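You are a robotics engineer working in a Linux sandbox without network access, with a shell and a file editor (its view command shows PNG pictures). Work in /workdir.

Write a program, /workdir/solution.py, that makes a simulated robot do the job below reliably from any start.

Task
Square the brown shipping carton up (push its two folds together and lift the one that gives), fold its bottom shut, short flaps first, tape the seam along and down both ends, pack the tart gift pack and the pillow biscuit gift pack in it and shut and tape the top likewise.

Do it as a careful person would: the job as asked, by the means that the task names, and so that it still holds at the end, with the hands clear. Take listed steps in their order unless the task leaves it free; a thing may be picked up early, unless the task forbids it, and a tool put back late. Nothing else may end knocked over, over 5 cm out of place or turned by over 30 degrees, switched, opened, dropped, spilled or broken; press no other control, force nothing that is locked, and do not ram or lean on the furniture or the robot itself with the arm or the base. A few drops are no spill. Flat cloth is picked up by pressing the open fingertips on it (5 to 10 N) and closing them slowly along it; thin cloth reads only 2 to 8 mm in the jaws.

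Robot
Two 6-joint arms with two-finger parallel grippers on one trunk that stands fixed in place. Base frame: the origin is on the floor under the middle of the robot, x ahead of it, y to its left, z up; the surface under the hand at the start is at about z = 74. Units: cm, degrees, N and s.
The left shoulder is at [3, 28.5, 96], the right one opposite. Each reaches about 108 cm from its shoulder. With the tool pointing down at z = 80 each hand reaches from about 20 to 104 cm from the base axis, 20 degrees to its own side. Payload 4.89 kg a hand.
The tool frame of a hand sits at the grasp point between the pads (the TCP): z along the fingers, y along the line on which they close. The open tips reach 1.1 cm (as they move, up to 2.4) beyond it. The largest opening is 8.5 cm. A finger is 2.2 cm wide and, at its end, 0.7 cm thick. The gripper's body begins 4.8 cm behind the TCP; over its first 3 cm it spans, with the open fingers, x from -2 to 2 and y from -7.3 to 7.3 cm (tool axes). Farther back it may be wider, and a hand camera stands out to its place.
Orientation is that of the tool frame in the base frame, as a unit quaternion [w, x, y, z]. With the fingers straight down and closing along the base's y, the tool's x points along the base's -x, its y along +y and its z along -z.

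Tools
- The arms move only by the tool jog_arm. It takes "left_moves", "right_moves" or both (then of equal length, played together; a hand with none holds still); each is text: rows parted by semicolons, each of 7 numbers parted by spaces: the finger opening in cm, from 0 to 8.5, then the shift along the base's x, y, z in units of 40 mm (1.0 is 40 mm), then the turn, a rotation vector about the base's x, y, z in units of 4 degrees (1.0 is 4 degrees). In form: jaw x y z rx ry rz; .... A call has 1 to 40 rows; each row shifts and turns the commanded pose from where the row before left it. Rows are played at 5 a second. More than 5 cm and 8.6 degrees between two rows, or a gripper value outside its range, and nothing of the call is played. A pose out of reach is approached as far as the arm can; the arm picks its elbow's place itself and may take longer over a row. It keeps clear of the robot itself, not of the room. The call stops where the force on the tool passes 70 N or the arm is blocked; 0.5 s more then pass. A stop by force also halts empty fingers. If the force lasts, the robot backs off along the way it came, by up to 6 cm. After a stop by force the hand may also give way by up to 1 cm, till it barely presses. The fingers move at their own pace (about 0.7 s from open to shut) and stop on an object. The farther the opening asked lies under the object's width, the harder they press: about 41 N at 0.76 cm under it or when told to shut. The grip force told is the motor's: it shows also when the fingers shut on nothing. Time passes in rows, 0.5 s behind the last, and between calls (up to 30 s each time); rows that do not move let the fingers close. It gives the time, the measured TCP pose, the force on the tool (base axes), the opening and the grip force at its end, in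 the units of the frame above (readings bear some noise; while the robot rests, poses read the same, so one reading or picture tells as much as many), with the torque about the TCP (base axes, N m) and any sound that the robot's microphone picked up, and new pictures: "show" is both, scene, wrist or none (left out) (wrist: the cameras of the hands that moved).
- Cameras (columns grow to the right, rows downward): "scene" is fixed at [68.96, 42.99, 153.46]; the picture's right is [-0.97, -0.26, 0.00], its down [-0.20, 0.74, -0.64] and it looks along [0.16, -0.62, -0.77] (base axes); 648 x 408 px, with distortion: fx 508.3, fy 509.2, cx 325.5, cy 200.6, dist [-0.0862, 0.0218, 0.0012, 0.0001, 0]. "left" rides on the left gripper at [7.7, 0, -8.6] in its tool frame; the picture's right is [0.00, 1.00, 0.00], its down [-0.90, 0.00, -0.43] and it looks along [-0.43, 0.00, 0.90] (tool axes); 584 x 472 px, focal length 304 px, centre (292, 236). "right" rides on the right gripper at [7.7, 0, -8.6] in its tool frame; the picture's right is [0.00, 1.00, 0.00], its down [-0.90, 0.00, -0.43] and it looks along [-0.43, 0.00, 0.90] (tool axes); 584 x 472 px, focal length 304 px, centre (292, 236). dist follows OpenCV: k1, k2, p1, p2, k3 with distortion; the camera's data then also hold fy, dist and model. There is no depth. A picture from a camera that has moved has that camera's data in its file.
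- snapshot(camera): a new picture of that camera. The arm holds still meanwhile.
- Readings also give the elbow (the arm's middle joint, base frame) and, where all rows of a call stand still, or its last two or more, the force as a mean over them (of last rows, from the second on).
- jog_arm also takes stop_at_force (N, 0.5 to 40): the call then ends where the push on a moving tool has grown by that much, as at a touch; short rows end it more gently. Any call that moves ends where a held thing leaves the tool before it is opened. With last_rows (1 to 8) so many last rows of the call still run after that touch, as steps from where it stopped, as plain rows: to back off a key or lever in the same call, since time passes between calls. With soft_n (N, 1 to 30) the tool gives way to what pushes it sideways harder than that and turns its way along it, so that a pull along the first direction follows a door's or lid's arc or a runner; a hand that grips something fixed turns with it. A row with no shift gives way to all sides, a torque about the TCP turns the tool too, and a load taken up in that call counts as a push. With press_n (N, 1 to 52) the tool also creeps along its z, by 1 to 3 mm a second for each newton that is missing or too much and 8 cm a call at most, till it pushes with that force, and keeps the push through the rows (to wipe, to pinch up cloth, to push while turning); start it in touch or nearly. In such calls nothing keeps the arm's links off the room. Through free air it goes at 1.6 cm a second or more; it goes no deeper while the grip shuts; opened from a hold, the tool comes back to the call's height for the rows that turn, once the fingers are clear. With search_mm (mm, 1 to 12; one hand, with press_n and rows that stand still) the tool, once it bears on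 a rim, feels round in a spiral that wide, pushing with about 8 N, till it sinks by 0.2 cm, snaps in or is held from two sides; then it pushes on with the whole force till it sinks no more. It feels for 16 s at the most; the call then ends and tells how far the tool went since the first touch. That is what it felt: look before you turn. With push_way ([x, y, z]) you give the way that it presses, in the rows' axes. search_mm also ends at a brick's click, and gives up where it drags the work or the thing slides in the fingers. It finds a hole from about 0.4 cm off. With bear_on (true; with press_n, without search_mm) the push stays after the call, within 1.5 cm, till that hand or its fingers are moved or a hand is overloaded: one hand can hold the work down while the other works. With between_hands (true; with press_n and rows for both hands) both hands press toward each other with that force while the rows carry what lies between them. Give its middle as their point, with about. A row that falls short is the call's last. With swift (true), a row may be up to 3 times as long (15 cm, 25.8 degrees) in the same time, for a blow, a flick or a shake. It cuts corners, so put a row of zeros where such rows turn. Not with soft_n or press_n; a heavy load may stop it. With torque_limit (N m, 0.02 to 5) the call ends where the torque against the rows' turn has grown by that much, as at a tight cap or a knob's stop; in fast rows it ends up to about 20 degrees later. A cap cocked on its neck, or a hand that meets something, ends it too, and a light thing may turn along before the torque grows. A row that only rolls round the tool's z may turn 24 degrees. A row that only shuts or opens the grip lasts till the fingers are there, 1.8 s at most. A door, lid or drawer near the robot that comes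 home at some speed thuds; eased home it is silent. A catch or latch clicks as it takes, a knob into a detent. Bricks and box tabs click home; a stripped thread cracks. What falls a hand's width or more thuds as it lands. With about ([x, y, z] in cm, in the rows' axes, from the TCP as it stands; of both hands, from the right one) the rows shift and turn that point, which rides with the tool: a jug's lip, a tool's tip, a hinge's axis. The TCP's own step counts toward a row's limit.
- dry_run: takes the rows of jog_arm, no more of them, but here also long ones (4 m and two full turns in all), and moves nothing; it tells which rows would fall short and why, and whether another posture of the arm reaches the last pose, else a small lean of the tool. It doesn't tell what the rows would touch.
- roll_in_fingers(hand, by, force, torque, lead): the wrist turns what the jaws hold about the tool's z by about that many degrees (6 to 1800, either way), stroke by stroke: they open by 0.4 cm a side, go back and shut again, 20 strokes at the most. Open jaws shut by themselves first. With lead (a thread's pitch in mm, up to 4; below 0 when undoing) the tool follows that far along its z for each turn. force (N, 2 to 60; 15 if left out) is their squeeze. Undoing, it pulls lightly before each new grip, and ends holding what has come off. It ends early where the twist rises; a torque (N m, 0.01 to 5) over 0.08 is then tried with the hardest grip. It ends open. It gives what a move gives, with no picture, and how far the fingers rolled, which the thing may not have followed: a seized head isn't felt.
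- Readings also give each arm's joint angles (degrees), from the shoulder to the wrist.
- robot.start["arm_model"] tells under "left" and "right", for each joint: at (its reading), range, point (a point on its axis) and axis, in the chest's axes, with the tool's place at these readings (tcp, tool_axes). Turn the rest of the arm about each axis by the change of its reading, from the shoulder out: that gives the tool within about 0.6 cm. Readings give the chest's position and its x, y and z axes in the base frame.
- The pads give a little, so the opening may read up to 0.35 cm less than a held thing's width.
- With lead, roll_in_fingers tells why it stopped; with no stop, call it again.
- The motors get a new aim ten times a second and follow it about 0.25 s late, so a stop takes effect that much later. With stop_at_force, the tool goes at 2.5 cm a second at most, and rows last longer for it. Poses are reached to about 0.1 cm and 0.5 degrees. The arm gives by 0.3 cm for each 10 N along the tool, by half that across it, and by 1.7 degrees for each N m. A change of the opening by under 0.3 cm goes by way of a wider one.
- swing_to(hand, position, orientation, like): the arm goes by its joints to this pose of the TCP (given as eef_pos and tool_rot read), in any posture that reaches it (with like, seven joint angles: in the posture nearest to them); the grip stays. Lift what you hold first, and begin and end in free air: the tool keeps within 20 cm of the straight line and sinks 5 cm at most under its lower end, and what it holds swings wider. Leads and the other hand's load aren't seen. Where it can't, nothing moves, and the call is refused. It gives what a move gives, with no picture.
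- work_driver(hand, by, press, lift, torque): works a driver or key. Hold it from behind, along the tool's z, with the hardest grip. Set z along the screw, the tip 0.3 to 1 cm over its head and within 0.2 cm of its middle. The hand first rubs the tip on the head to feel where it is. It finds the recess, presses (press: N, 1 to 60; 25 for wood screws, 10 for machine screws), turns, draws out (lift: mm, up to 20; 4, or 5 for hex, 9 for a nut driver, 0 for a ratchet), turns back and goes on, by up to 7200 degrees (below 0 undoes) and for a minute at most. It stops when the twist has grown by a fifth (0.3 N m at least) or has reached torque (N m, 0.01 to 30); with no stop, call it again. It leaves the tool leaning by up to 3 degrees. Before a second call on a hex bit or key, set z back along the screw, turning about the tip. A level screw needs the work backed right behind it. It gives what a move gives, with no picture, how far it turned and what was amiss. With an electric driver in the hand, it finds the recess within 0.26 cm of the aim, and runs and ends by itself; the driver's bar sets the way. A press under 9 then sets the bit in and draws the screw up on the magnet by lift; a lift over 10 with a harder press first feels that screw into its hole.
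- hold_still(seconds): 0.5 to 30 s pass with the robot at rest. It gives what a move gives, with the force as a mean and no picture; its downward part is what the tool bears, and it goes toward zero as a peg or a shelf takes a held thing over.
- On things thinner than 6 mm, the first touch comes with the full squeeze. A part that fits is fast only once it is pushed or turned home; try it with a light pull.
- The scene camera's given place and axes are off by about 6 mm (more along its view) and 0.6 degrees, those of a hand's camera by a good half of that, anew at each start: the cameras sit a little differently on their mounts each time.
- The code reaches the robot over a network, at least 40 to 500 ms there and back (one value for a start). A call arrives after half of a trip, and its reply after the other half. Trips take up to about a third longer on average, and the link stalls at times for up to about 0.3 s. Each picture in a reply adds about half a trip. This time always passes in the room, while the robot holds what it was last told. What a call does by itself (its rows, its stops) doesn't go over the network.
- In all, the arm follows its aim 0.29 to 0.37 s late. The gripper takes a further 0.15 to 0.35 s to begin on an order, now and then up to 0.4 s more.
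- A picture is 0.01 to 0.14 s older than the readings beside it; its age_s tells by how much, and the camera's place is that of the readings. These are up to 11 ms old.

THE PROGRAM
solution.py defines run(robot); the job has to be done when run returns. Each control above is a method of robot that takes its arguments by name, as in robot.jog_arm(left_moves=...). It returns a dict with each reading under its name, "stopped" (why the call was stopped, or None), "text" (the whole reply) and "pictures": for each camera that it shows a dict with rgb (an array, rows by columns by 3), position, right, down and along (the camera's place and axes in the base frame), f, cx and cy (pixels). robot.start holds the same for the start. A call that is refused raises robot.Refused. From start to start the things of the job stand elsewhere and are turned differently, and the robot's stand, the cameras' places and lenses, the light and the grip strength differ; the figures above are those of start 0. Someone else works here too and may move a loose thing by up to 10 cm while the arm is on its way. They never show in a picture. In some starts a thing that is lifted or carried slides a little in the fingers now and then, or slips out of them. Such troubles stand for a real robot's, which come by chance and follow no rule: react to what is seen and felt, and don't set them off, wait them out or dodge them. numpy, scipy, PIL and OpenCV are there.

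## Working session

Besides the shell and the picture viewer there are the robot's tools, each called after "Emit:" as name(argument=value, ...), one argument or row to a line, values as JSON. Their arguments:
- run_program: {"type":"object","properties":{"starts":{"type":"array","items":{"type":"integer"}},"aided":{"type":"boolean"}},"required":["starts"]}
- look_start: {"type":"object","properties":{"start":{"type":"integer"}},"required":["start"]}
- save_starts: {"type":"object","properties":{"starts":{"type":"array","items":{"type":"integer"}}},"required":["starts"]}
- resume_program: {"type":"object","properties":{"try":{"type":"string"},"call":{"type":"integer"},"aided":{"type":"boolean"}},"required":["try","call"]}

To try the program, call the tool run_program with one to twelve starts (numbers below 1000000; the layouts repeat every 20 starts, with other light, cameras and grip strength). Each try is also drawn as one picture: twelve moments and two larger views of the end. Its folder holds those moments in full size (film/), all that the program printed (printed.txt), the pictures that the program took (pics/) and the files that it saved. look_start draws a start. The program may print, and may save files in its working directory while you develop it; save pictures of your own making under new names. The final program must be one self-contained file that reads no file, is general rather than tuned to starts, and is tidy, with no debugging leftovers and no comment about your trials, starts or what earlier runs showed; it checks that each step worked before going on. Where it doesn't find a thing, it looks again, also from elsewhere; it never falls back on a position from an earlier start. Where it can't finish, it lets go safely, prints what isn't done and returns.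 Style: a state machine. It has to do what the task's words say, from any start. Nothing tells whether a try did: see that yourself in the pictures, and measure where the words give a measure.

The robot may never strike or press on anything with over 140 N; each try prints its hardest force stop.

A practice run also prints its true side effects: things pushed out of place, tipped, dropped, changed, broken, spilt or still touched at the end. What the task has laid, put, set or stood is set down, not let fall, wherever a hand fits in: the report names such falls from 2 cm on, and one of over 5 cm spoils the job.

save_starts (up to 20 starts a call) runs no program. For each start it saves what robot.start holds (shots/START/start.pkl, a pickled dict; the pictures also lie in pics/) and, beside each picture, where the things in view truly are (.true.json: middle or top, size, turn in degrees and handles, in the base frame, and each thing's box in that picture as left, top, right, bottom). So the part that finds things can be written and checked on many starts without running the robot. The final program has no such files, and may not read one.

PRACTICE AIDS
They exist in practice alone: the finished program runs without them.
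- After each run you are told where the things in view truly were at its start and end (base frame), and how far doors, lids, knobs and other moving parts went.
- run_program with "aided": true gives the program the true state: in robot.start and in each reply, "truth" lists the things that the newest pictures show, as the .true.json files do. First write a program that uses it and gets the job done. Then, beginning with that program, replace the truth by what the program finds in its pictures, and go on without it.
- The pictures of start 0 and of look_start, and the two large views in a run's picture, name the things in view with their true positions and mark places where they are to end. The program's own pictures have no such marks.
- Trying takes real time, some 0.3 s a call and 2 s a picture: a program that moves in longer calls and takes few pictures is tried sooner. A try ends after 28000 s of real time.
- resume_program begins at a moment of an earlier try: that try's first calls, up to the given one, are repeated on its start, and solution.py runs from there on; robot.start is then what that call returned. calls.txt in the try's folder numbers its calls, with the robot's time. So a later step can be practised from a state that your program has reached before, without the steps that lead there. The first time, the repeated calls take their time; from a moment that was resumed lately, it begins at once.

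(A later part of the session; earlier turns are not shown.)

View /workdir/v/m.png

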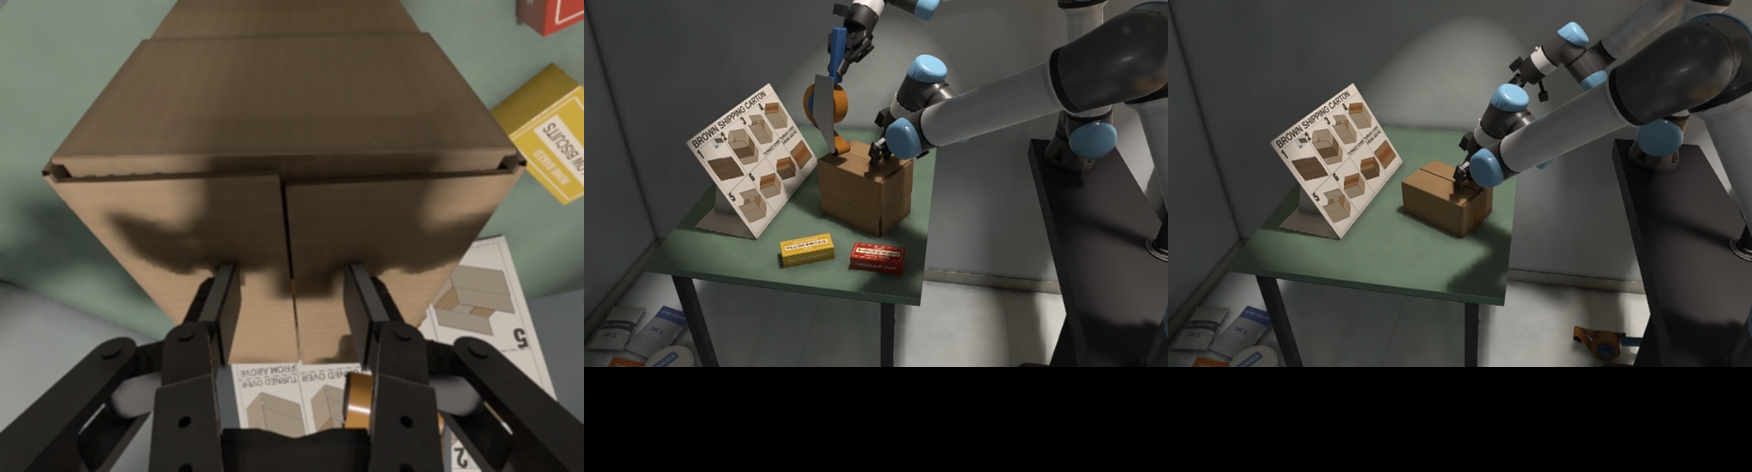

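```bash
cd /workdir && ls && ls dev dev/src && wc -l dev/src/*
```

```text
dev
pics
runs
shots
solution.py
start0
tools_truth.py
v
dev:
__pycache__
aid.py
build.py
cam.py
data.py
e1.py
e2.py
e3.py
e4.py
e5.py
ed.py
fake.py
keys.py
keys_0.pkl
keys_10.pkl
keys_11.pkl
keys_12.pkl
keys_19.pkl
keys_2.pkl
keys_3.pkl
keys_5.pkl
kin.py
last.sh
layouts.py
lg.sh
lib.py
map.py
mkkeys.py
mont.py
sees.py
src
src_aided
t1.py
t2.py
t3.py
t4.py
truth.py
tv1.py
tv2.py
tv3.py
tv4.py
tv5.py
tv6.py
tv7.py
tv8.py
x1.py
x2.py
x3.py
x4.py
x5.py
x6.py

dev/src:
10_base.py
20_rig.py
30_carton.py
35_view.py
40_eyes.py
45_roller.py
50_job.py
  132 dev/src/10_base.py
  192 dev/src/20_rig.py
  113 dev/src/30_carton.py
  205 dev/src/35_view.py
  152 dev/src/40_eyes.py
   67 dev/src/45_roller.py
  694 dev/src/50_job.py
 1555 total
```

```bash
cd /workdir && cat dev/src/10_base.py dev/src/20_rig.py
```

```text
import collections
import itertools

import cv2
import numpy as np
from scipy import linalg, ndimage
from scipy.spatial.transform import Rotation

# ---------------------------------------------------------------- sizes (cm)

TABLE = 74.0                        # height of the table top
LONG, SHORT = 20.0, 14.0            # the carton's walls, from fold to fold
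BOARD = 0.35
FLAP = 7.15
LONG_HINGE, SHORT_HINGE = 5.05, 4.65    # the flaps' creases, from the middle of the walls
PACK = np.array([12.5, 5.6, 3.8])
ROLLER = 1.35                       # radius of the tape gun's roller
TAPE_WIDTH = 4.8
TAPE_END = 4.8                      # how far the tape goes down each end
FINGER = 1.1                        # half the width of a finger


# ---------------------------------------------------------------- geometry

X, Y, Z = np.eye(3)
HANDS = ("left", "right")
SIDE = {"left": 1, "right": -1}


def vec(*values):
    return np.array(values, float)


def unit(v):
    return np.asarray(v, float) / np.linalg.norm(v)


def sin(degrees):
    return np.sin(np.radians(degrees))


def cos(degrees):
    return np.cos(np.radians(degrees))


def wrap(degrees, period=360.0):
    return (degrees + period / 2) % period - period / 2


def shift(*v):
    """A pose (4 x 4) that only shifts."""
    m = np.eye(4)
    m[:3, 3] = v[0] if len(v) == 1 else v
    return m


def turn(axis, degrees):
    """A pose that only turns about a unit axis."""
    x, y, z = axis
    cross = np.array([[0, -z, y], [z, 0, -x], [-y, x, 0]])
    m = np.eye(4)
    m[:3, :3] += sin(degrees) * cross + (1 - cos(degrees)) * cross @ cross
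    return m


def facing(z, x):
    """The turn whose z axis is z and whose x axis is as near to x as can be."""
    z = unit(z)
    x = unit(x - z * np.dot(x, z))
    m = np.eye(4)
    m[:3, :3] = np.stack([x, np.cross(z, x), z], 1)
    return m


def level(x, y, z, yaw):
    return shift(x, y, z) @ turn(Z, yaw)


def place(pose, points):
    return np.asarray(points, float) @ pose[:3, :3].T + pose[:3, 3]


def inverse(pose):
    return np.linalg.inv(pose)


def heading(pose):
    return np.degrees(np.arctan2(pose[1, 0], pose[0, 0]))


def between(a, b):
    """Shift and rotation vector (degrees) that lead from pose a to pose b."""
    return b[:3, 3] - a[:3, 3], np.degrees(Rotation.from_matrix(b[:3, :3] @ a[:3, :3].T).as_rotvec())


def blend(a, b, part):
    d, w = between(a, b)
    m = a.copy()
    m[:3, :3] = Rotation.from_rotvec(np.radians(w * part)).as_matrix() @ a[:3, :3]
    m[:3, 3] += d * part
    return m


def steps(first, last, longest):
    """Evenly spaced values after first, up to and including last."""
    return np.linspace(first, last, max(1, int(np.ceil(abs(last - first) / longest - 1e-6))) + 1)[1:]


def lean(toward, degrees, camera):
    """The turn of a tool that points down, its body leaning toward a level direction."""
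    return facing(-Z * cos(degrees) - unit(toward) * sin(degrees), camera)


def tip_reach(jaw):
    """How far the fingertips stand beyond the tool's centre point."""
    return float(np.interp(jaw, [0, 2, 4, 5, 6, 7, 8.5], [2.36, 2.35, 2.2, 2.08, 1.9, 1.65, 1.12]))


def tip(point, orientation, jaw, x=0.0, y=0.0):
    """The tool pose that puts the spot (x, y) of the fingertips' end on a point."""
    return shift(point) @ orientation @ shift(-x, -y, -tip_reach(jaw))


def each(poses):
    """A list of {hand: pose} as {hand: list of poses}."""
    return {hand: [p[hand] for p in poses] for hand in poses[0]}


def raised(poses, by):
    return {hand: shift(0, 0, by) @ pose for hand, pose in poses.items()}


# ---------------------------------------------------------------- the two arms

FOLDED_ELBOW, FOLDED_WRIST = 158, 148     # beyond these angles an arm meets itself


class Trouble(Exception):
    """A step did not work."""


class Dropped(Trouble):
    """A held thing has left the fingers."""


class Moved(Trouble):
    """A thing is no longer where it was seen."""


class Arm:
    """One arm's chain of joints, to foresee what it can reach."""

    def __init__(self, model, chest):
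        self.at = np.array(model["at"], float)
        self.low, self.high = np.array(model["range"], float).T
        self.points = np.array(model["point"], float) + chest
        self.axes = np.array(model["axis"], float)
        self.tool = shift(np.array(model["tcp"]) + chest)
        self.tool[:3, :3] = np.array(model["tool_axes"]).T

    def forward(self, angles):
        """The tool's pose, and a point on each joint's axis and that axis."""
        m, points, axes = np.eye(4), [], []
        for point, axis, by in zip(self.points, self.axes, angles - self.at):
            points.append(place(m, point))
            axes.append(m[:3, :3] @ axis)
            m = m @ shift(point) @ turn(axis, by) @ shift(-point)
        return m @ self.tool, np.array(points), np.array(axes)

    def solve(self, goal):
        """Joint angles for a tool pose in the arm's usual posture, and by how much they miss it."""
        angles = self.at.copy()
        for _ in range(60):
            pose, points, axes = self.forward(angles)
            d, w = between(pose, goal)
            miss = np.r_[d, 20 * np.radians(w)]
            if np.linalg.norm(miss) < 0.05:
                break
            slope = np.vstack([np.cross(axes, pose[:3, 3] - points).T, 20 * axes.T])
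            step = np.degrees(np.linalg.solve(slope.T @ slope + np.eye(len(angles)), slope.T @ miss))
            angles += step * min(1, 12 / np.abs(step[:-1]).max())
            angles[:-1] = np.clip(angles[:-1], self.low[:-1], self.high[:-1])
        angles[-1] = wrap(angles[-1])
        return angles, np.linalg.norm(miss)

    def spare(self, goal):
        """Degrees left to the nearest joint stop or to a stretched elbow; below 0 if out of reach."""
        angles, miss = self.solve(goal)
        room = np.minimum(angles - self.low, self.high - angles)
        room[3] = min(angles[3] - 14, FOLDED_ELBOW - angles[3])
        room[5] = FOLDED_WRIST - angles[5]
        return -miss if miss > 0.1 else room[self.high > self.low].min()

    def within_reach(self, pose):
        """The pose, leant and then drawn toward the shoulder as far as it takes to keep the elbow bent."""
        inward = unit((self.points[0] - pose[:3, 3]) * [1, 1, 0])
        for count in range(18):
            angles, miss = self.solve(pose)
            if miss < 0.1 and angles[3] > 25:
                break
            if count < 6:
                pose = shift(pose[:3, 3]) @ turn(np.cross(Z, inward), 4) @ shift(-pose[:3, 3]) @ pose
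            else:
                pose = shift(1.5 * inward) @ pose
        return pose


class Rig:
    """Moves the hands through poses and keeps the newest readings."""

    def __init__(self, robot):
        self.robot = robot
        self.now = robot.start
        self.arms = {h: Arm(self.now["arm_model"][h], vec(*self.now["chest position"])) for h in HANDS}
        self.aim = {h: self.pose(h) for h in HANDS}
        self.jaw = {h: min(8.5, self.width(h)) for h in HANDS}
        self.holds = dict.fromkeys(HANDS)       # what each hand carries
        self.heard = ""

    def pose(self, hand):
        w, x, y, z = self.now[hand + "_tool_rot"]
        m = shift(self.now[hand + "_eef_pos"])
        m[:3, :3] = Rotation.from_quat([x, y, z, w]).as_matrix()
        return m

    def force(self, hand):
        return vec(*self.now.get(hand + "_mean force", self.now[hand + "_wrist_force"]))

    def width(self, hand):
        return float(self.now[hand + "_gripper_width"])

    def move(self, left=None, right=None, jaw=None, step=3.0, swing=6.0, rest=0, **options):
        """Goes through a pose or a list of poses with one hand or both; tells why it stopped, if it did.

        jaw is one opening for the moving hands, or one for each by name. step (cm) and swing
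        (degrees) are the longest row; rest rows stand still at the end.
        """
        ways = {h: [w] if isinstance(w, np.ndarray) else list(w)
                for h, w in zip(HANDS, (left, right)) if w is not None}
        if jaw is not None:
            self.jaw.update(jaw if isinstance(jaw, dict) else {h: jaw for h in ways})
        at = {h: self.aim[h] for h in ways}
        rows = []
        for i in range(max(len(w) for w in ways.values())):
            to = {h: w[min(i, len(w) - 1)] for h, w in ways.items()}
            gaps = [between(at[h], to[h]) for h in ways]
            count = max(max(np.linalg.norm(d) / step, np.linalg.norm(w) / swing) for d, w in gaps)
            parts = steps(0, 1, 1 / max(count, 1))
            rows += [{h: blend(at[h], to[h], part) for h in ways} for part in parts]
            at = to
        rows += [at] * rest
        for batch in np.array_split(rows, (len(rows) + 39) // 40):
            stopped = self._play(batch, options)
            if stopped:
                return stopped
        return None

    def _play(self, rows, options):
        moves = {}
        for hand in rows[0]:
            lines = []
            for row in rows:
                d, w = between(self.aim[hand], row[hand])
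                lines.append(" ".join("%.5f" % v for v in (self.jaw[hand], *(d / 4), *(w / 4))))
                self.aim[hand] = row[hand]
            moves[hand + "_moves"] = "; ".join(lines)
        try:
            self.now = self.robot.jog_arm(**moves, **options)
        except self.robot.Refused as refusal:
            self.aim = {h: self.pose(h) for h in HANDS}
            raise Trouble("a move was refused: %s" % refusal)
        self.heard += " ".join(line for line in self.now["text"].split("\n") if line.startswith("heard"))
        stopped = self.now["stopped"] or ("out of reach" if "out of reach" in self.now["text"] else None)
        if stopped:
            self.aim = {h: self.pose(h) for h in HANDS}
        for hand in HANDS:
            if self.holds[hand] and stopped and "left the tool" in stopped and hand + " hand" in stopped:
                thing, self.holds[hand] = self.holds[hand], None
                raise Dropped("the %s has left the fingers" % thing)
        return stopped

    def go(self, left=None, right=None, **options):
        """A move that has to get through."""
        stopped = self.move(left, right, **options)
        if stopped:
            raise Trouble("a move was " + stopped.split(";")[0])

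    def way(self, hand, goal, height):
        """Up, across at a height and down again, rolling the way that the wrist's stops allow."""
        start = self.aim[hand]
        roll = self.now[hand + "_joint angles"][-1] - self.arms[hand].solve(goal)[0][-1]
        roll *= -np.sign(self.arms[hand].axes[-1] @ self.arms[hand].tool[:3, 2])
        first, last = (shift(0, 0, max(0, height - p[2, 3])) @ p for p in (start, goal))
        parts = np.linspace(0, 1, 5)
        poses = [blend(first, last @ turn(Z, -roll), t) @ turn(Z, roll * t) for t in parts]
        return [self.arms[hand].within_reach(pose) for pose in poses] + [goal]

    def follow(self, ways, **options):
        """Goes through {hand: poses}; goes on where empty fingers lost touch or a pose on the way was out of reach."""
        for _ in range(5):
            stopped = self.move(**ways, **options)
            if not stopped:
                return
            if "left the tool" not in stopped and "out of reach" not in stopped:
                break
            gaps = sum(np.array([np.linalg.norm((p - self.aim[h]) * [20, 20, 20, 1]) for p in way]) for h, way in ways.items())
            first = min(int(np.argmin(gaps)) + ("out of reach" in stopped), len(gaps) - 1)
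            ways = {h: way[first:] for h, way in ways.items()}
        raise Trouble("a move was " + stopped.split(";")[0])

    def travel(self, goals, height=0.0, jaw=None):
        self.follow({h: self.way(h, goal, height) for h, goal in goals.items()}, jaw=jaw, step=4.0, swing=8.0)

    def touch(self, hand, goal, force=3.0, step=0.3):
        """Creeps toward a pose; tells whether something was met on the way."""
        return bool(self.move(**{hand: goal}, stop_at_force=force, step=step))

    def grip(self, hands, jaw, rest=6):
        self.move(**{h: self.aim[h] for h in hands}, jaw=jaw, rest=rest)

    def wait(self, seconds):
        self.now = self.robot.hold_still(seconds=seconds)
```

```bash
cd /workdir && cat dev/src/30_carton.py dev/src/35_view.py
```

```text
# ---------------------------------------------------------------- the things' shapes

CORNERS = np.array(list(itertools.product((-1, 1), repeat=3)), float)


class Carton:
    """Four walls and eight flaps.

    The frame sits in the middle of the tube: x along the long walls, z toward the bottom end.
    angle is that between the walls (2 flat, 90 square). flaps[end][wall] is how far a flap is
    folded in; end 0 is the bottom, walls 0 and 1 are the short ones, 2 and 3 the long ones.
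    """

    def __init__(self, pose, angle=90.0, flaps=None):
        self.pose = pose
        self.angle = angle
        self.flaps = np.zeros((2, 4)) if flaps is None else np.array(flaps, float)

    def wall(self, index):
        """A wall's frame in the middle of its board: x along it, y outward, z toward the bottom."""
        along = vec(cos(self.angle), sin(self.angle), 0) * SHORT / 2
        middle = (-X * LONG / 2, X * LONG / 2, -along, along)[index]
        yaw = (self.angle, self.angle + 180, 180, 0)[index]
        return self.pose @ shift(middle) @ turn(Z, yaw) @ shift(0, BOARD / 2, 0)

    def boards(self):
        """The eight corners of each wall and flap, as an array of 12 x 8 x 3."""
        boards = []
        for index in range(4):
            frame = self.wall(index)
            width, hinge = (SHORT, SHORT_HINGE) if index < 2 else (LONG, LONG_HINGE)
            boards.append(place(frame, CORNERS * [width / 2, BOARD / 2, hinge]))
            for end, sign in enumerate((1, -1)):
                flap = frame @ shift(0, 0, sign * hinge) @ turn(X, sign * self.flaps[end, index])
                boards.append(place(flap @ shift(0, 0, sign * FLAP / 2), CORNERS * [width / 2 - 0.2, BOARD / 2, FLAP / 2]))
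        return np.array(boards)

    def posed(self, pose):
        return Carton(pose, self.angle, self.flaps)

    def resting(self, gap=0.0):
        """The same carton, moved up or down till it is that far above the table."""
        return self.posed(shift(0, 0, TABLE + gap - self.boards()[..., 2].min()) @ self.pose)

    def varied(self, values):
        """The carton shifted and turned on the table, with other angles of its walls and flaps."""
        pose = level(*(self.pose[:3, 3] + [values[0], values[1], 0]), values[2]) @ shift(-self.pose[:3, 3]) @ self.pose
        return Carton(pose, self.angle + values[3], self.flaps + values[4:].reshape(2, 4)).resting()

    def doubt(self):
        """How far each value of varied may be off: flaps that stand free are the least sure."""
        if self.angle < 10:
            return vec(3, 3, 10, *np.full(9, 0.01))
        ups = self.pose[2, 2] * vec(1, -1)
        flaps = np.where(ups[:, None] > 0.7, 12, np.where(self.flaps > 80, 0.01, 2))
        return vec(3, 3, 10, 2 if abs(ups[0]) > 0.7 else 8, *flaps.ravel())

    def footing(self):
        """A level frame in the middle of a standing carton, x along the seam and away from the robot."""
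        return level(*self.pose[:3, 3], wrap(heading(self.pose), 180))

    def other_shapes(self, end):
        """The shapes that a carton in this place can have while an end is being shut."""
        x, y = self.pose[:2, 3]
        across = self.pose[:3, 1]
        frame = self.footing() if abs(across[2]) > 0.7 else level(x, y, 0, wrap(np.degrees(np.arctan2(-across[0], across[1])), 180))
        folds = [(a, b, 0, 0) for a in (0, 85) for b in (0, 85)] + [(88, 88, a, b) for a in (50, 90) for b in (50, 90)]
        if end == 0:
            return ([lying(x, y, -90, angle) for angle in (2, 45, 85)]
                    + [Carton(frame, 88, [flaps, np.zeros(4)]).resting() for flaps in folds])
        folds += [(a, a, -27, -27) for a in (0, 85)]
        return ([Carton(frame @ turn(Y, by), 90, [np.full(4, 90), np.zeros(4)]).resting() for by in (0, 90, -90)]
                + [Carton(frame @ turn(Y, 180), 90, [np.full(4, 90), flaps]).resting() for flaps in folds])


def lying(x, y, yaw, angle):
    """A carton that lies on a long wall; yaw is the direction of the fold that gives."""
    return Carton(level(x, y, 0, yaw) @ turn(X, 90), angle).resting()


class Pack:
    """A gift pack; the frame sits in its middle, x along it."""

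    def __init__(self, name, pose, size=PACK):
        self.name, self.pose, self.size = name, pose, size

    def shape(self, pose=None):
        return place(self.pose if pose is None else pose, CORNERS[None] * self.size / 2)

    def rolled(self):
        """The same pack lying on its other side."""
        size = self.size[[0, 2, 1]]
        return Pack(self.name, shift(0, 0, (size[2] - self.size[2]) / 2) @ self.pose, size)


def disc(x, y, radius, half):
    """A round slab about the z axis, made of crossing solids."""
    return [place(level(x, y, 0, yaw), CORNERS * [radius * cos(7.5), radius * sin(15), half]) for yaw in range(0, 180, 30)]


# The tape gun's frame: the origin in the roller, x along the handle toward the roller, y toward the roll.
GUN_SHAPE = np.array([CORNERS * [6.55, 1.08, 1.0] + [-22.9, 3.18, 0], CORNERS * [6.55, 0.65, 1.45] + [-22.9, 3.18, 0],
                      *disc(-10.05, 5.95, 5.27, 2.4)])
GUN_MIDDLE = vec(-13.95, 4.9, 0)
GUN_HEIGHT = 2.9
GUN_GRIP = shift(-20.3, 3.1, 0) @ facing(X - Z, -X - Z)

# The table's frame is at its near right corner, the leaflet's in the middle of its foot.
TABLE_SHAPE = np.array([(CORNERS + [1, 1, 0]) * [34, 41, 0.01]])
LEAFLET_SHAPE = np.array([place(turn(Y, 27), (CORNERS + Z) * [0.1, 21, 15.4])])
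LEAFLET_POINTS = place(turn(Y, 27), [(0, y, z) for y in range(-21, 22, 2) for z in range(0, 31, 2)])


# ---------------------------------------------------------------- fitting shapes to pictures

# A shape is an array of solids, each with eight corners in the order of CORNERS.
EDGES = np.array([(i, j) for i in range(8) for j in range(i + 1, 8) if bin(i ^ j).count("1") == 1])
MOUNT_DOUBT = 0.25          # how far off a hand's camera may sit (cm and degrees)
TABLE_CHROMA = vec(-0.17, 0.16)


def edge_points(shape):
    """Points spread along all edges of a shape: solids x edges x points x 3."""
    parts = np.linspace(0, 1, 25)[:, None]
    return shape[:, EDGES[:, 0], None] * (1 - parts) + shape[:, EDGES[:, 1], None] * parts


def nudge(values):
    """A small pose from three shifts and three turns."""
    m = shift(values[:3])
    m[:3, :3] = Rotation.from_rotvec(np.radians(values[3:])).as_matrix()
    return m


def hand_shape(pose, jaw):
    """A rough hull of a gripper and its wrist."""
    def solid(*levels):
        return [(x * half, y, z) for half, near, far, z in levels for x in (-1, 1) for y in (near, far)]

    inner = jaw / 2 - 0.15
    knuckle = (1.6, inner, inner + 3.1, -1.6)
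    finger = np.array([solid((1.25, inner, inner + 1.1, tip_reach(jaw) + 0.15), knuckle),
                       solid(knuckle, (2.0, 1.0, 8.2, -6.8))])
    body = [solid((3.4, -7.5, 7.5, -5.6), (4.5, -4.5, 4.5, -30))]
    return place(pose, np.concatenate([finger, finger * [1, -1, 1], body]))


def ramp(value, no, yes):
    return np.clip(2 * (value - no) / (yes - no) - 1, -1, 1)


def chroma(rgb):
    """Two numbers for each pixel that shade does not change: red over green and green over blue."""
    return -np.diff(np.log(cv2.GaussianBlur(rgb, (0, 0), 0.8) + 6), axis=2)


def colour_marks(rgb, cast):
    """How much each pixel speaks for (1) or against (-1) each colour; black ones say nothing."""
    warm, deep = np.moveaxis(chroma(rgb) - cast, 2, 0)
    light, lowest = rgb.max(2), np.minimum.reduce
    marks = {
        "tart": lowest([ramp(warm, 0.1, 0.26), ramp(warm - deep, 0.0, 0.15)]),
        "pillow": lowest([ramp(deep - 2 * warm, 0.17, 0.37), ramp(deep, 0.42, 0.62), ramp(warm, -0.1, 0.0)]),
        "tape": lowest([ramp(deep, 0.44, 0.6), ramp(warm, 0.17, 0.25), ramp(deep - warm, 0.14, 0.28),
                        ramp(deep - 2 * warm, 0.5, 0.35)]),
        "blue": lowest([ramp(-warm, 0.15, 0.3), ramp(-deep, 0.08, 0.25)]),
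        "table": lowest([ramp(-warm, 0.05, 0.13), ramp(deep - warm, 0.14, 0.28), ramp(deep, 0.0, 0.08)]),
        "paper": lowest([ramp(warm, -0.06, 0.0), ramp(warm + deep, 0.4, 0.25), ramp(light, 70, 120)]),
    }
    marks["carton"] = lowest([ramp(warm, -0.02, 0.09), ramp(warm + deep, 0.24, 0.42), -marks["tart"], -marks["pillow"]])
    marks["gun"] = np.maximum(marks["tape"], marks["blue"])
    black = lowest([ramp(light, 50, 35), ramp(np.hypot(warm, deep), 0.2, 0.1)]).clip(0, 1)
    return {name: mark * (1 - black) for name, mark in marks.items()}


class View:
    """A picture with its camera; what the hands hide says nothing."""

    def __init__(self, picture, hand, hands_shape, cast, mount):
        self.hand, self.cast, self.mount = hand, cast, mount
        self.camera = shift(picture["position"])
        self.camera[:3, :3] = np.array([picture[axis] for axis in ("right", "down", "along")]).T
        self.focus = vec(picture["f"], picture.get("fy", picture["f"]))
        self.centre = vec(picture["cx"], picture["cy"])
        self.bend = np.array(picture.get("dist", np.zeros(5)), float)
        self.rgb = cv2.GaussianBlur(np.asarray(picture["rgb"], np.float32), (0, 0), 0.8)
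        self.size = self.rgb.shape[:2]
        self.clear = 1 - self.cover(hands_shape)
        self.marks = {name: (mark * self.clear).astype(np.float32) for name, mark in colour_marks(self.rgb, cast).items()}

    def pixels(self, points, mount=None):
        """Where points lie in the picture; nan for those beside or behind the camera."""
        seen = place(inverse(self.camera @ nudge(self.mount if mount is None else mount)), points)
        flat = seen[..., :2] / np.where(seen[..., 2:] > 0.8, seen[..., 2:], np.nan)
        square = np.minimum((flat ** 2).sum(-1, keepdims=True), 1.0)
        return flat * (1 + self.bend[0] * square + self.bend[1] * square ** 2) * self.focus + self.centre

    def cover(self, shape):
        """The mask of what a shape covers in the picture."""
        return paint(self.pixels(edge_points(shape)).reshape(len(shape), -1, 2), self.size)

    def sample(self, image, pixels):
        at = np.nan_to_num(pixels, nan=-9.0).astype(np.float32)
        return cv2.remap(image, at[..., 0], at[..., 1], cv2.INTER_LINEAR)

    def colours(self, points):
        """The picture's colours at a grid of points."""
        return self.sample(self.rgb, self.pixels(points))

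    def shows(self, points):
        """The share of some points that lie in the picture, clear of the hands."""
        return self.sample(self.clear, self.pixels(points.reshape(1, -1, 3))).mean()

    def outline(self, shape, mount):
        """The edge points that lie on the shape's outline: their numbers, outward normals and spacing."""
        pixels = self.pixels(edge_points(shape), mount)
        mask = paint(pixels.reshape(len(shape), -1, 2), self.size)
        along = np.gradient(pixels, axis=2).reshape(-1, 2)
        spacing = np.linalg.norm(along, axis=1) + 1e-9
        normals = along[:, ::-1] * [1, -1] / spacing[:, None]
        pixels = pixels.reshape(-1, 2)
        ahead, behind = (self.sample(mask, (pixels + side * 1.4 * normals)[None])[0] for side in (1, -1))
        usable = self.sample(self.clear, (pixels[:, None] + normals[:, None] * vec(-4, 0, 4)[:, None])).min(1) > 0.99
        numbers = np.flatnonzero(usable & (np.abs(ahead - behind) > 0.7))
        return numbers, (normals * np.sign(behind - ahead)[:, None])[numbers], spacing[numbers]

    def border(self, colour, pixels, normals, reach):
        """How far out along each normal the colour ends, and how clearly (0 to 1)."""
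        offsets = np.arange(-reach - 4.0, reach + 5)
        lines = pixels[:, None] + normals[:, None] * offsets[:, None]
        drop = ndimage.correlate1d(self.sample(self.marks[colour], lines), np.r_[np.ones(4), 0, -np.ones(4)] / 4)
        best = np.argmax((drop * (1 - 0.4 * (offsets / reach) ** 2))[:, 4:-4], axis=1) + 4
        rows = np.arange(len(best))
        window = best[:, None] + np.arange(-3, 4)
        contrast = (np.gradient(self.sample(self.rgb, lines), axis=1) ** 2).sum(2) + 1e-3
        pull = (contrast * np.clip(drop, 0.01, None))[rows[:, None], window] ** 2
        return (pull * offsets[window]).sum(1) / pull.sum(1), np.clip(drop[rows, best] - 0.7, 0, 0.8) / 0.8


def paint(solids, size):
    mask = np.zeros(size, np.float32)
    for pixels in solids:
        pixels = pixels[~np.isnan(pixels[:, 0])]
        if len(pixels) > 2:
            cv2.fillConvexPoly(mask, cv2.convexHull((pixels * 8).astype(np.int32)), 1, shift=3)
    return mask


def overlap(views, colour, shapes, against=1.0):
    """For each of many shapes, the sum of what the pixels that it covers say for a colour."""
    total = np.zeros(len(shapes))
    for view in views:
        marks = cv2.resize(view.marks[colour], None, fx=0.25, fy=0.25, interpolation=cv2.INTER_AREA)
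        marks[marks < 0] *= against
        for number, pixels in enumerate((view.pixels(np.asarray(shapes)) - 1.5) / 4):
            total[number] += np.vdot(marks, paint(pixels, marks.shape))
    return total


def search(views, colour, shape, reach, swing, against=0.2):
    """The level move, within reach (cm) and swing (degrees), that lays a shape on the most of a colour."""
    middle = shape.mean((0, 1))

    def move(x, y, yaw):
        return level(*(middle + [x, y, 0]), yaw) @ shift(-middle)

    step = vec(4, 4, 30)
    grid = vec(*itertools.product(*(np.arange(-int(r / s), int(r / s) + 1) for r, s in zip((reach, reach, swing), step))))
    tries = grid * step
    for _ in range(4):
        scores = overlap(views, colour, [place(move(*t), shape) for t in tries], against)
        best = tries[np.argsort(-scores)[:3]]
        step /= 2
        tries = np.unique((best[:, None] + vec(*itertools.product((-1, 0, 1), repeat=3)) * step).reshape(-1, 3), axis=0)
    return move(*best[0])


class Fit:
    """Varies a shape till its outline lies on the border of a colour in all views.

    shape_of turns values into a shape; doubt tells how far each value is likely to be from 0. The
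    cameras' mounts are fitted along; known tells how well they are known already. support is the
    part of the outline that was found, length how much of it was in view (pixels).
    """

    def __init__(self, views, colour, shape_of, doubt, known, reaches=(20, 16, 12, 9, 7, 5, 4, 4, 4)):
        count = len(doubt)
        doubt = np.r_[doubt, np.full(12, MOUNT_DOUBT)]
        prior = linalg.block_diag(np.eye(count), known)
        values = np.zeros(len(doubt))
        for reach in reaches:
            shapes = [shape_of(values[:count] + 0.02 * step) for step in np.eye(count + 1, count, -1) * doubt[:count]]
            points = [edge_points(shape).reshape(-1, 3) for shape in shapes]
            firmness, pull = prior.copy(), -prior @ (values / doubt)
            self.length, found = 1e-6, 0.0
            for view in views:
                own = count + 6 * HANDS.index(view.hand) + np.arange(6)
                mount = view.mount + values[own]
                numbers, normals, spacing = view.outline(shapes[0], mount)
                if len(numbers) == 0:
                    continue
                pixels = [view.pixels(p[numbers], mount) for p in points]
                pixels += [view.pixels(points[0][numbers], mount + 0.02 * step) for step in np.diag(doubt[own])]
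                slope = np.zeros((len(numbers), len(doubt)))
                slope[:, np.r_[:count, own]] = np.nan_to_num(((pixels[1:] - pixels[0]) * normals).sum(2).T / 0.02)
                miss, clarity = view.border(colour, pixels[0], normals, reach)
                blur = np.hypot(1, 0.07 * view.focus[0] / np.linalg.norm(points[0][numbers] - view.camera[:3, 3], axis=1))
                weight = clarity * spacing / (1 + (2.5 * miss / reach / blur) ** 2) / (reach * blur) ** 2
                firmness += slope.T @ (slope * weight[:, None])
                pull += slope.T @ (miss * weight)
                self.length += spacing.sum()
                found += spacing[(clarity > 0.3) & (np.abs(miss) < 2.5 * blur)].sum()
            values += np.linalg.solve(firmness, pull) * doubt
        self.values, self.mounts = values[:count], values[count:]
        self.known = np.linalg.inv(np.linalg.inv(firmness)[count:, count:])
        self.support = found / self.length
```

```bash
cd /workdir && cat dev/src/40_eyes.py dev/src/45_roller.py
```

```text
# ---------------------------------------------------------------- finding the things

def grid(xs, ys, zs):
    """All points with these coordinates, as rows and columns; one of the three is a single number."""
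    return np.squeeze(np.stack(np.meshgrid(xs, ys, zs, indexing="ij"), -1))


def fit_rigid(views, colour, shape, pose, known):
    """A thing that lies on the table near a pose: its fitted pose and the fit."""
    middle = place(pose, shape.mean((0, 1)))

    def moved(values):
        return level(*(middle + [*values[:2], 0]), values[2]) @ shift(-middle) @ pose

    fit = Fit(views, colour, lambda values: place(moved(values), shape), vec(3, 3, 10), known)
    return moved(fit.values), fit


def slot_depth(views, carton):
    """How dark the slots between the upper flaps of a flat carton are where they should be."""
    points = place(carton.pose, grid(np.arange(-1.5, 1.6, 0.15) + (SHORT - LONG) / 2, 0.5, [-11, -9, -7, 7, 9, 11]))
    profiles = [np.log(view.colours(points).sum(2) + 6).mean(1) for view in views if view.shows(points) > 0.99]
    return sum(np.median(profile) - profile.min() for profile in profiles)


class Eyes:
    """Takes pictures with the hands' cameras and learns their colour casts and mounts as it goes.

    The finders give None for what they do not find within reach (cm) and swing (degrees) of a guess.
    """

    def __init__(self, rig):
        self.rig = rig
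        self.casts = dict.fromkeys(HANDS, np.zeros(2))
        self.mounts = np.zeros(12)
        self.known = np.eye(12)

    def look(self, hands=HANDS):
        return [self.view(hand, self.rig.robot.snapshot(camera=hand)["pictures"][hand]) for hand in hands]

    def view(self, hand, picture):
        rgb = np.asarray(picture["rgb"], np.float32)
        colours = chroma(rgb)[rgb.max(2) > 60]
        green = colours[np.linalg.norm(colours - TABLE_CHROMA - self.casts[hand], axis=1) < 0.12]
        if len(green) > 15000:
            self.casts[hand] = np.median(green, axis=0) - TABLE_CHROMA
        hands = np.concatenate([hand_shape(self.rig.pose(h), self.rig.width(h)) for h in HANDS])
        return View(picture, hand, hands, self.casts[hand], self.mounts.reshape(2, 6)[HANDS.index(hand)])

    def find(self, views, colour, shape, guess, reach, swing):
        """The best pose for a shape and how well the views support it."""
        start = search(views, colour, place(guess, shape), reach, swing) @ guess if reach else guess
        pose, fit = fit_rigid(views, colour, shape, start, self.known)
        return pose, fit.support * (fit.length > 100)

    def table(self, views):
        pose, support = self.find(views, "table", TABLE_SHAPE, level(55, -66, TABLE, 0), 24, 0)
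        return pose if support > 0.35 else None

    def leaflet(self, views, table):
        pose, support = self.find(views, "paper", LEAFLET_SHAPE, table @ shift(42, 44, 0), 16, 0)
        return pose if support > 0.4 else None

    def gun(self, views, guess, reach):
        pose, support = self.find(views, "gun", GUN_SHAPE, guess, reach, 180)
        return pose if support > (0.55 if reach else 0.35) else None

    def pack(self, views, guess, reach):
        found = []
        for pack, bonus in ((guess, 0.12), (guess.rolled(), 0.0)):
            pose, support = self.find(views, pack.name, pack.shape(np.eye(4)), pack.pose, reach, 90)
            found += [(support + bonus, Pack(pack.name, pose, pack.size))] * int(support > 0.5)
        return max(found, key=lambda pair: pair[0])[1] if found else None

    def fit_carton(self, views, guess):
        fit = Fit(views, "carton", lambda values: guess.varied(values).boards(), guess.doubt(), self.known)
        values = fit.values.copy()
        values[4:] *= np.abs(values[4:]) > 18       # a flap counts as bent only where that is plain
        return guess.varied(values), fit

    def carton(self, views, guess, end, reach):
        """The carton in the guessed shape, or in another if that covers its colour better."""
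        def covers(carton):
            return overlap(views, "carton", [carton.boards()])[0]

        def sought(carton):
            return carton.posed(search(views, "carton", carton.boards(), reach, 90, against=0.6) @ carton.pose)

        def best(found):
            return max(found, key=lambda pair: covers(pair[0]) * (1.015 if pair is found[0] else 1))

        carton, fit = self.fit_carton(views, guess)
        if fit.support < 0.72:
            carton, fit = best([self.fit_carton(views, sought(guess)), (carton, fit)])
        others = carton.other_shapes(end)
        others = [sought(other) for other in others] if fit.support < 0.72 else [o for o in others if covers(o) > covers(carton)]
        carton, fit = best([(carton, fit)] + [self.fit_carton(views, other) for other in others])
        if fit.support < 0.62 or fit.length < 300:
            return None
        if fit.support > 0.8:
            self.mounts += fit.mounts
            self.known += 0.5 * (fit.known - self.known)
        if carton.angle > 15:
            return carton
        turned = lying(*carton.pose[:2, 3], heading(carton.pose) + 180, carton.angle)
        return max(carton, turned, key=lambda flat: slot_depth(views, flat))

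    def held_gun(self, view, guess):
        """The gun's pose, from where the tape on its roller shows across the seam and up."""
        ups, sides = np.arange(-5, 5.01, 0.1), np.arange(-8, 8.01, 0.1)
        marks = colour_marks(view.colours(place(guess, grid(-ups, 0, sides))), view.cast)["tape"]
        stencil = np.where((np.abs(sides[45:-45]) < TAPE_WIDTH / 2) & (ups[25:-25, None] > -ROLLER), 1, -1)
        match = cv2.matchTemplate(marks.astype(np.float32), stencil.astype(np.float32), cv2.TM_CCORR) / stencil.size
        row, column = np.unravel_index(match.argmax(), match.shape)
        if match.max() < 0.25:
            return None
        pivot = GUN_GRIP[:3, 3]
        swing = np.degrees(np.arcsin((sides[column] + 3.5) / pivot[0]))
        return guess @ shift(pivot) @ turn(Y, swing) @ shift(-pivot - (ups[row] + 2.5) * X)

    def held_pack(self, view, guess):
        """The pack as it sits between the fingers by now."""
        def pose(values):
            return guess.pose @ shift(values[0], 0, values[1]) @ turn(Y, values[2]) @ turn(Z, values[3])

        fit = Fit([view], guess.name, lambda values: guess.shape(pose(values)), vec(1, 0.3, 3, 3), self.known,
                  reaches=(50, 40, 30, 20, 14, 9, 6, 5, 5))
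        return Pack(guess.name, pose(fit.values), guess.size) if fit.support > 0.35 else None

    @staticmethod
    def in_carton(views, name, carton):
        """How many square cm of a pack's colour show through the open top."""
        points = place(carton.footing(), grid(np.arange(-9, 9.1, 0.25), np.arange(-6, 6.1, 0.25), SHORT_HINGE))
        return max((view.sample(view.marks[name], view.pixels(points)) > 0.5).sum() for view in views) / 16

    @staticmethod
    def tape_shown(views, carton):
        """How far the colour differs from that of the card beside it, where the tape is weakest on each face."""
        frame = carton.footing() @ shift(0, 0, LONG_HINGE + BOARD / 2)
        across, wall, down = vec(-5, -4, -0.7, 0.7, 4, 5), LONG / 2 + BOARD, [-1.5, -2.5, -3.5]
        faces = {"far end": (X, grid(wall, across, down)), "near end": (-X, grid(-wall, across, down)),
                 "seam": (Z, grid(np.arange(-9, 10), across, 0).swapaxes(0, 1))}
        shown = {}
        for name, (normal, points) in faces.items():
            points = place(frame, points)
            view = max(views, key=lambda v: unit(v.camera[:3, 3] - points[0, 0]) @ frame[:3, :3] @ normal * v.shows(points))
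            colours = np.log(view.colours(points) + 6)
            warmth = colours[..., 0] - colours[..., 2]
            shown[name] = np.abs(warmth[2:4] - np.median(warmth[[0, 1, 4, 5]], axis=0)).min()
        return shown


# ---------------------------------------------------------------- guiding the tape gun

GUN_UPRIGHT = facing(-Y, -Z)
GUN_HEADING = -8                    # the lying gun is taken and laid at this heading or less, to clear the wall
END = LONG / 2 + BOARD + ROLLER     # where the roller is on an end wall
FAR_TILT, NEAR_TILT = -30, 66       # the handle's tilt toward the robot at the two ends
WALL_PUSH, SEAM_PUSH = 5.6, 7.5     # N


class Roller:
    """Rolls the held tape gun over the carton by feel.

    A spot is (x, z, tilt): the roller's place along the seam and above it, and the handle's tilt.
    """

    def __init__(self, rig, carton):
        self.rig = rig
        self.frame = carton.footing() @ shift(0, 0, LONG_HINGE + BOARD / 2)
        self.grip = GUN_GRIP
        self.off = np.zeros(3)      # by how much the faces were felt elsewhere than they were seen
        self.weight = np.zeros(3)

    def hand(self, x, z, tilt):
        return self.frame @ shift(vec(x, 0, z) + self.off) @ turn(Y, -tilt) @ GUN_UPRIGHT @ self.grip

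    def pressing(self, spot, push):
        """The hand aimed as far beyond a spot as the arm gives under a push."""
        pose = self.hand(*spot)
        force = self.frame[:3, :3] @ push
        lever = (pose @ inverse(self.grip))[:3, 3] - pose[:3, 3]
        return shift(0.03 * force + 3.6e-4 * np.cross(np.cross(lever, force), lever)) @ pose

    def hover(self, spots, **options):
        self.rig.go(right=[self.hand(*spot) for spot in spots], **options)

    def press(self, spots, push):
        """Rolls through spots; tells how much of the push is felt at the last."""
        rig = self.rig
        rig.go(right=[self.pressing(spot, push) for spot in spots], step=0.5, swing=3, rest=3)
        felt = (self.weight - rig.force("right")) @ self.frame[:3, :3]
        return felt @ unit(push)

    def roll(self, spots, push):
        """Rolls through spots and corrects the aim till the push is felt at the last."""
        way, force = unit(push), np.linalg.norm(push)
        give = np.linalg.norm(self.pressing(spots[-1], way)[:3, 3] - self.hand(*spots[-1])[:3, 3])
        for _ in range(10):
            felt = self.press(spots, push)
            spots = spots[-1:]
            self.off += way * 0.7 * give * (force - felt)
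            if felt > 0.8 * force:
                return
        raise Trouble("the roller does not meet the carton")

    def roll_off(self, spots, push):
        """Rolls on till the roller runs over an edge; gives the spot where it did."""
        for spot in spots:
            if self.press([spot], push) < 1.5:
                return spot
        raise Trouble("the carton's edge was not felt")

    def along_seam(self, *stops):
        for first, last in zip(stops, stops[1:]):
            self.roll([(x, ROLLER, np.interp(-x, [-9, 1, 9], [-10, 0, NEAR_TILT])) for x in steps(first, last, 0.5)],
                      -SEAM_PUSH * Z)
```

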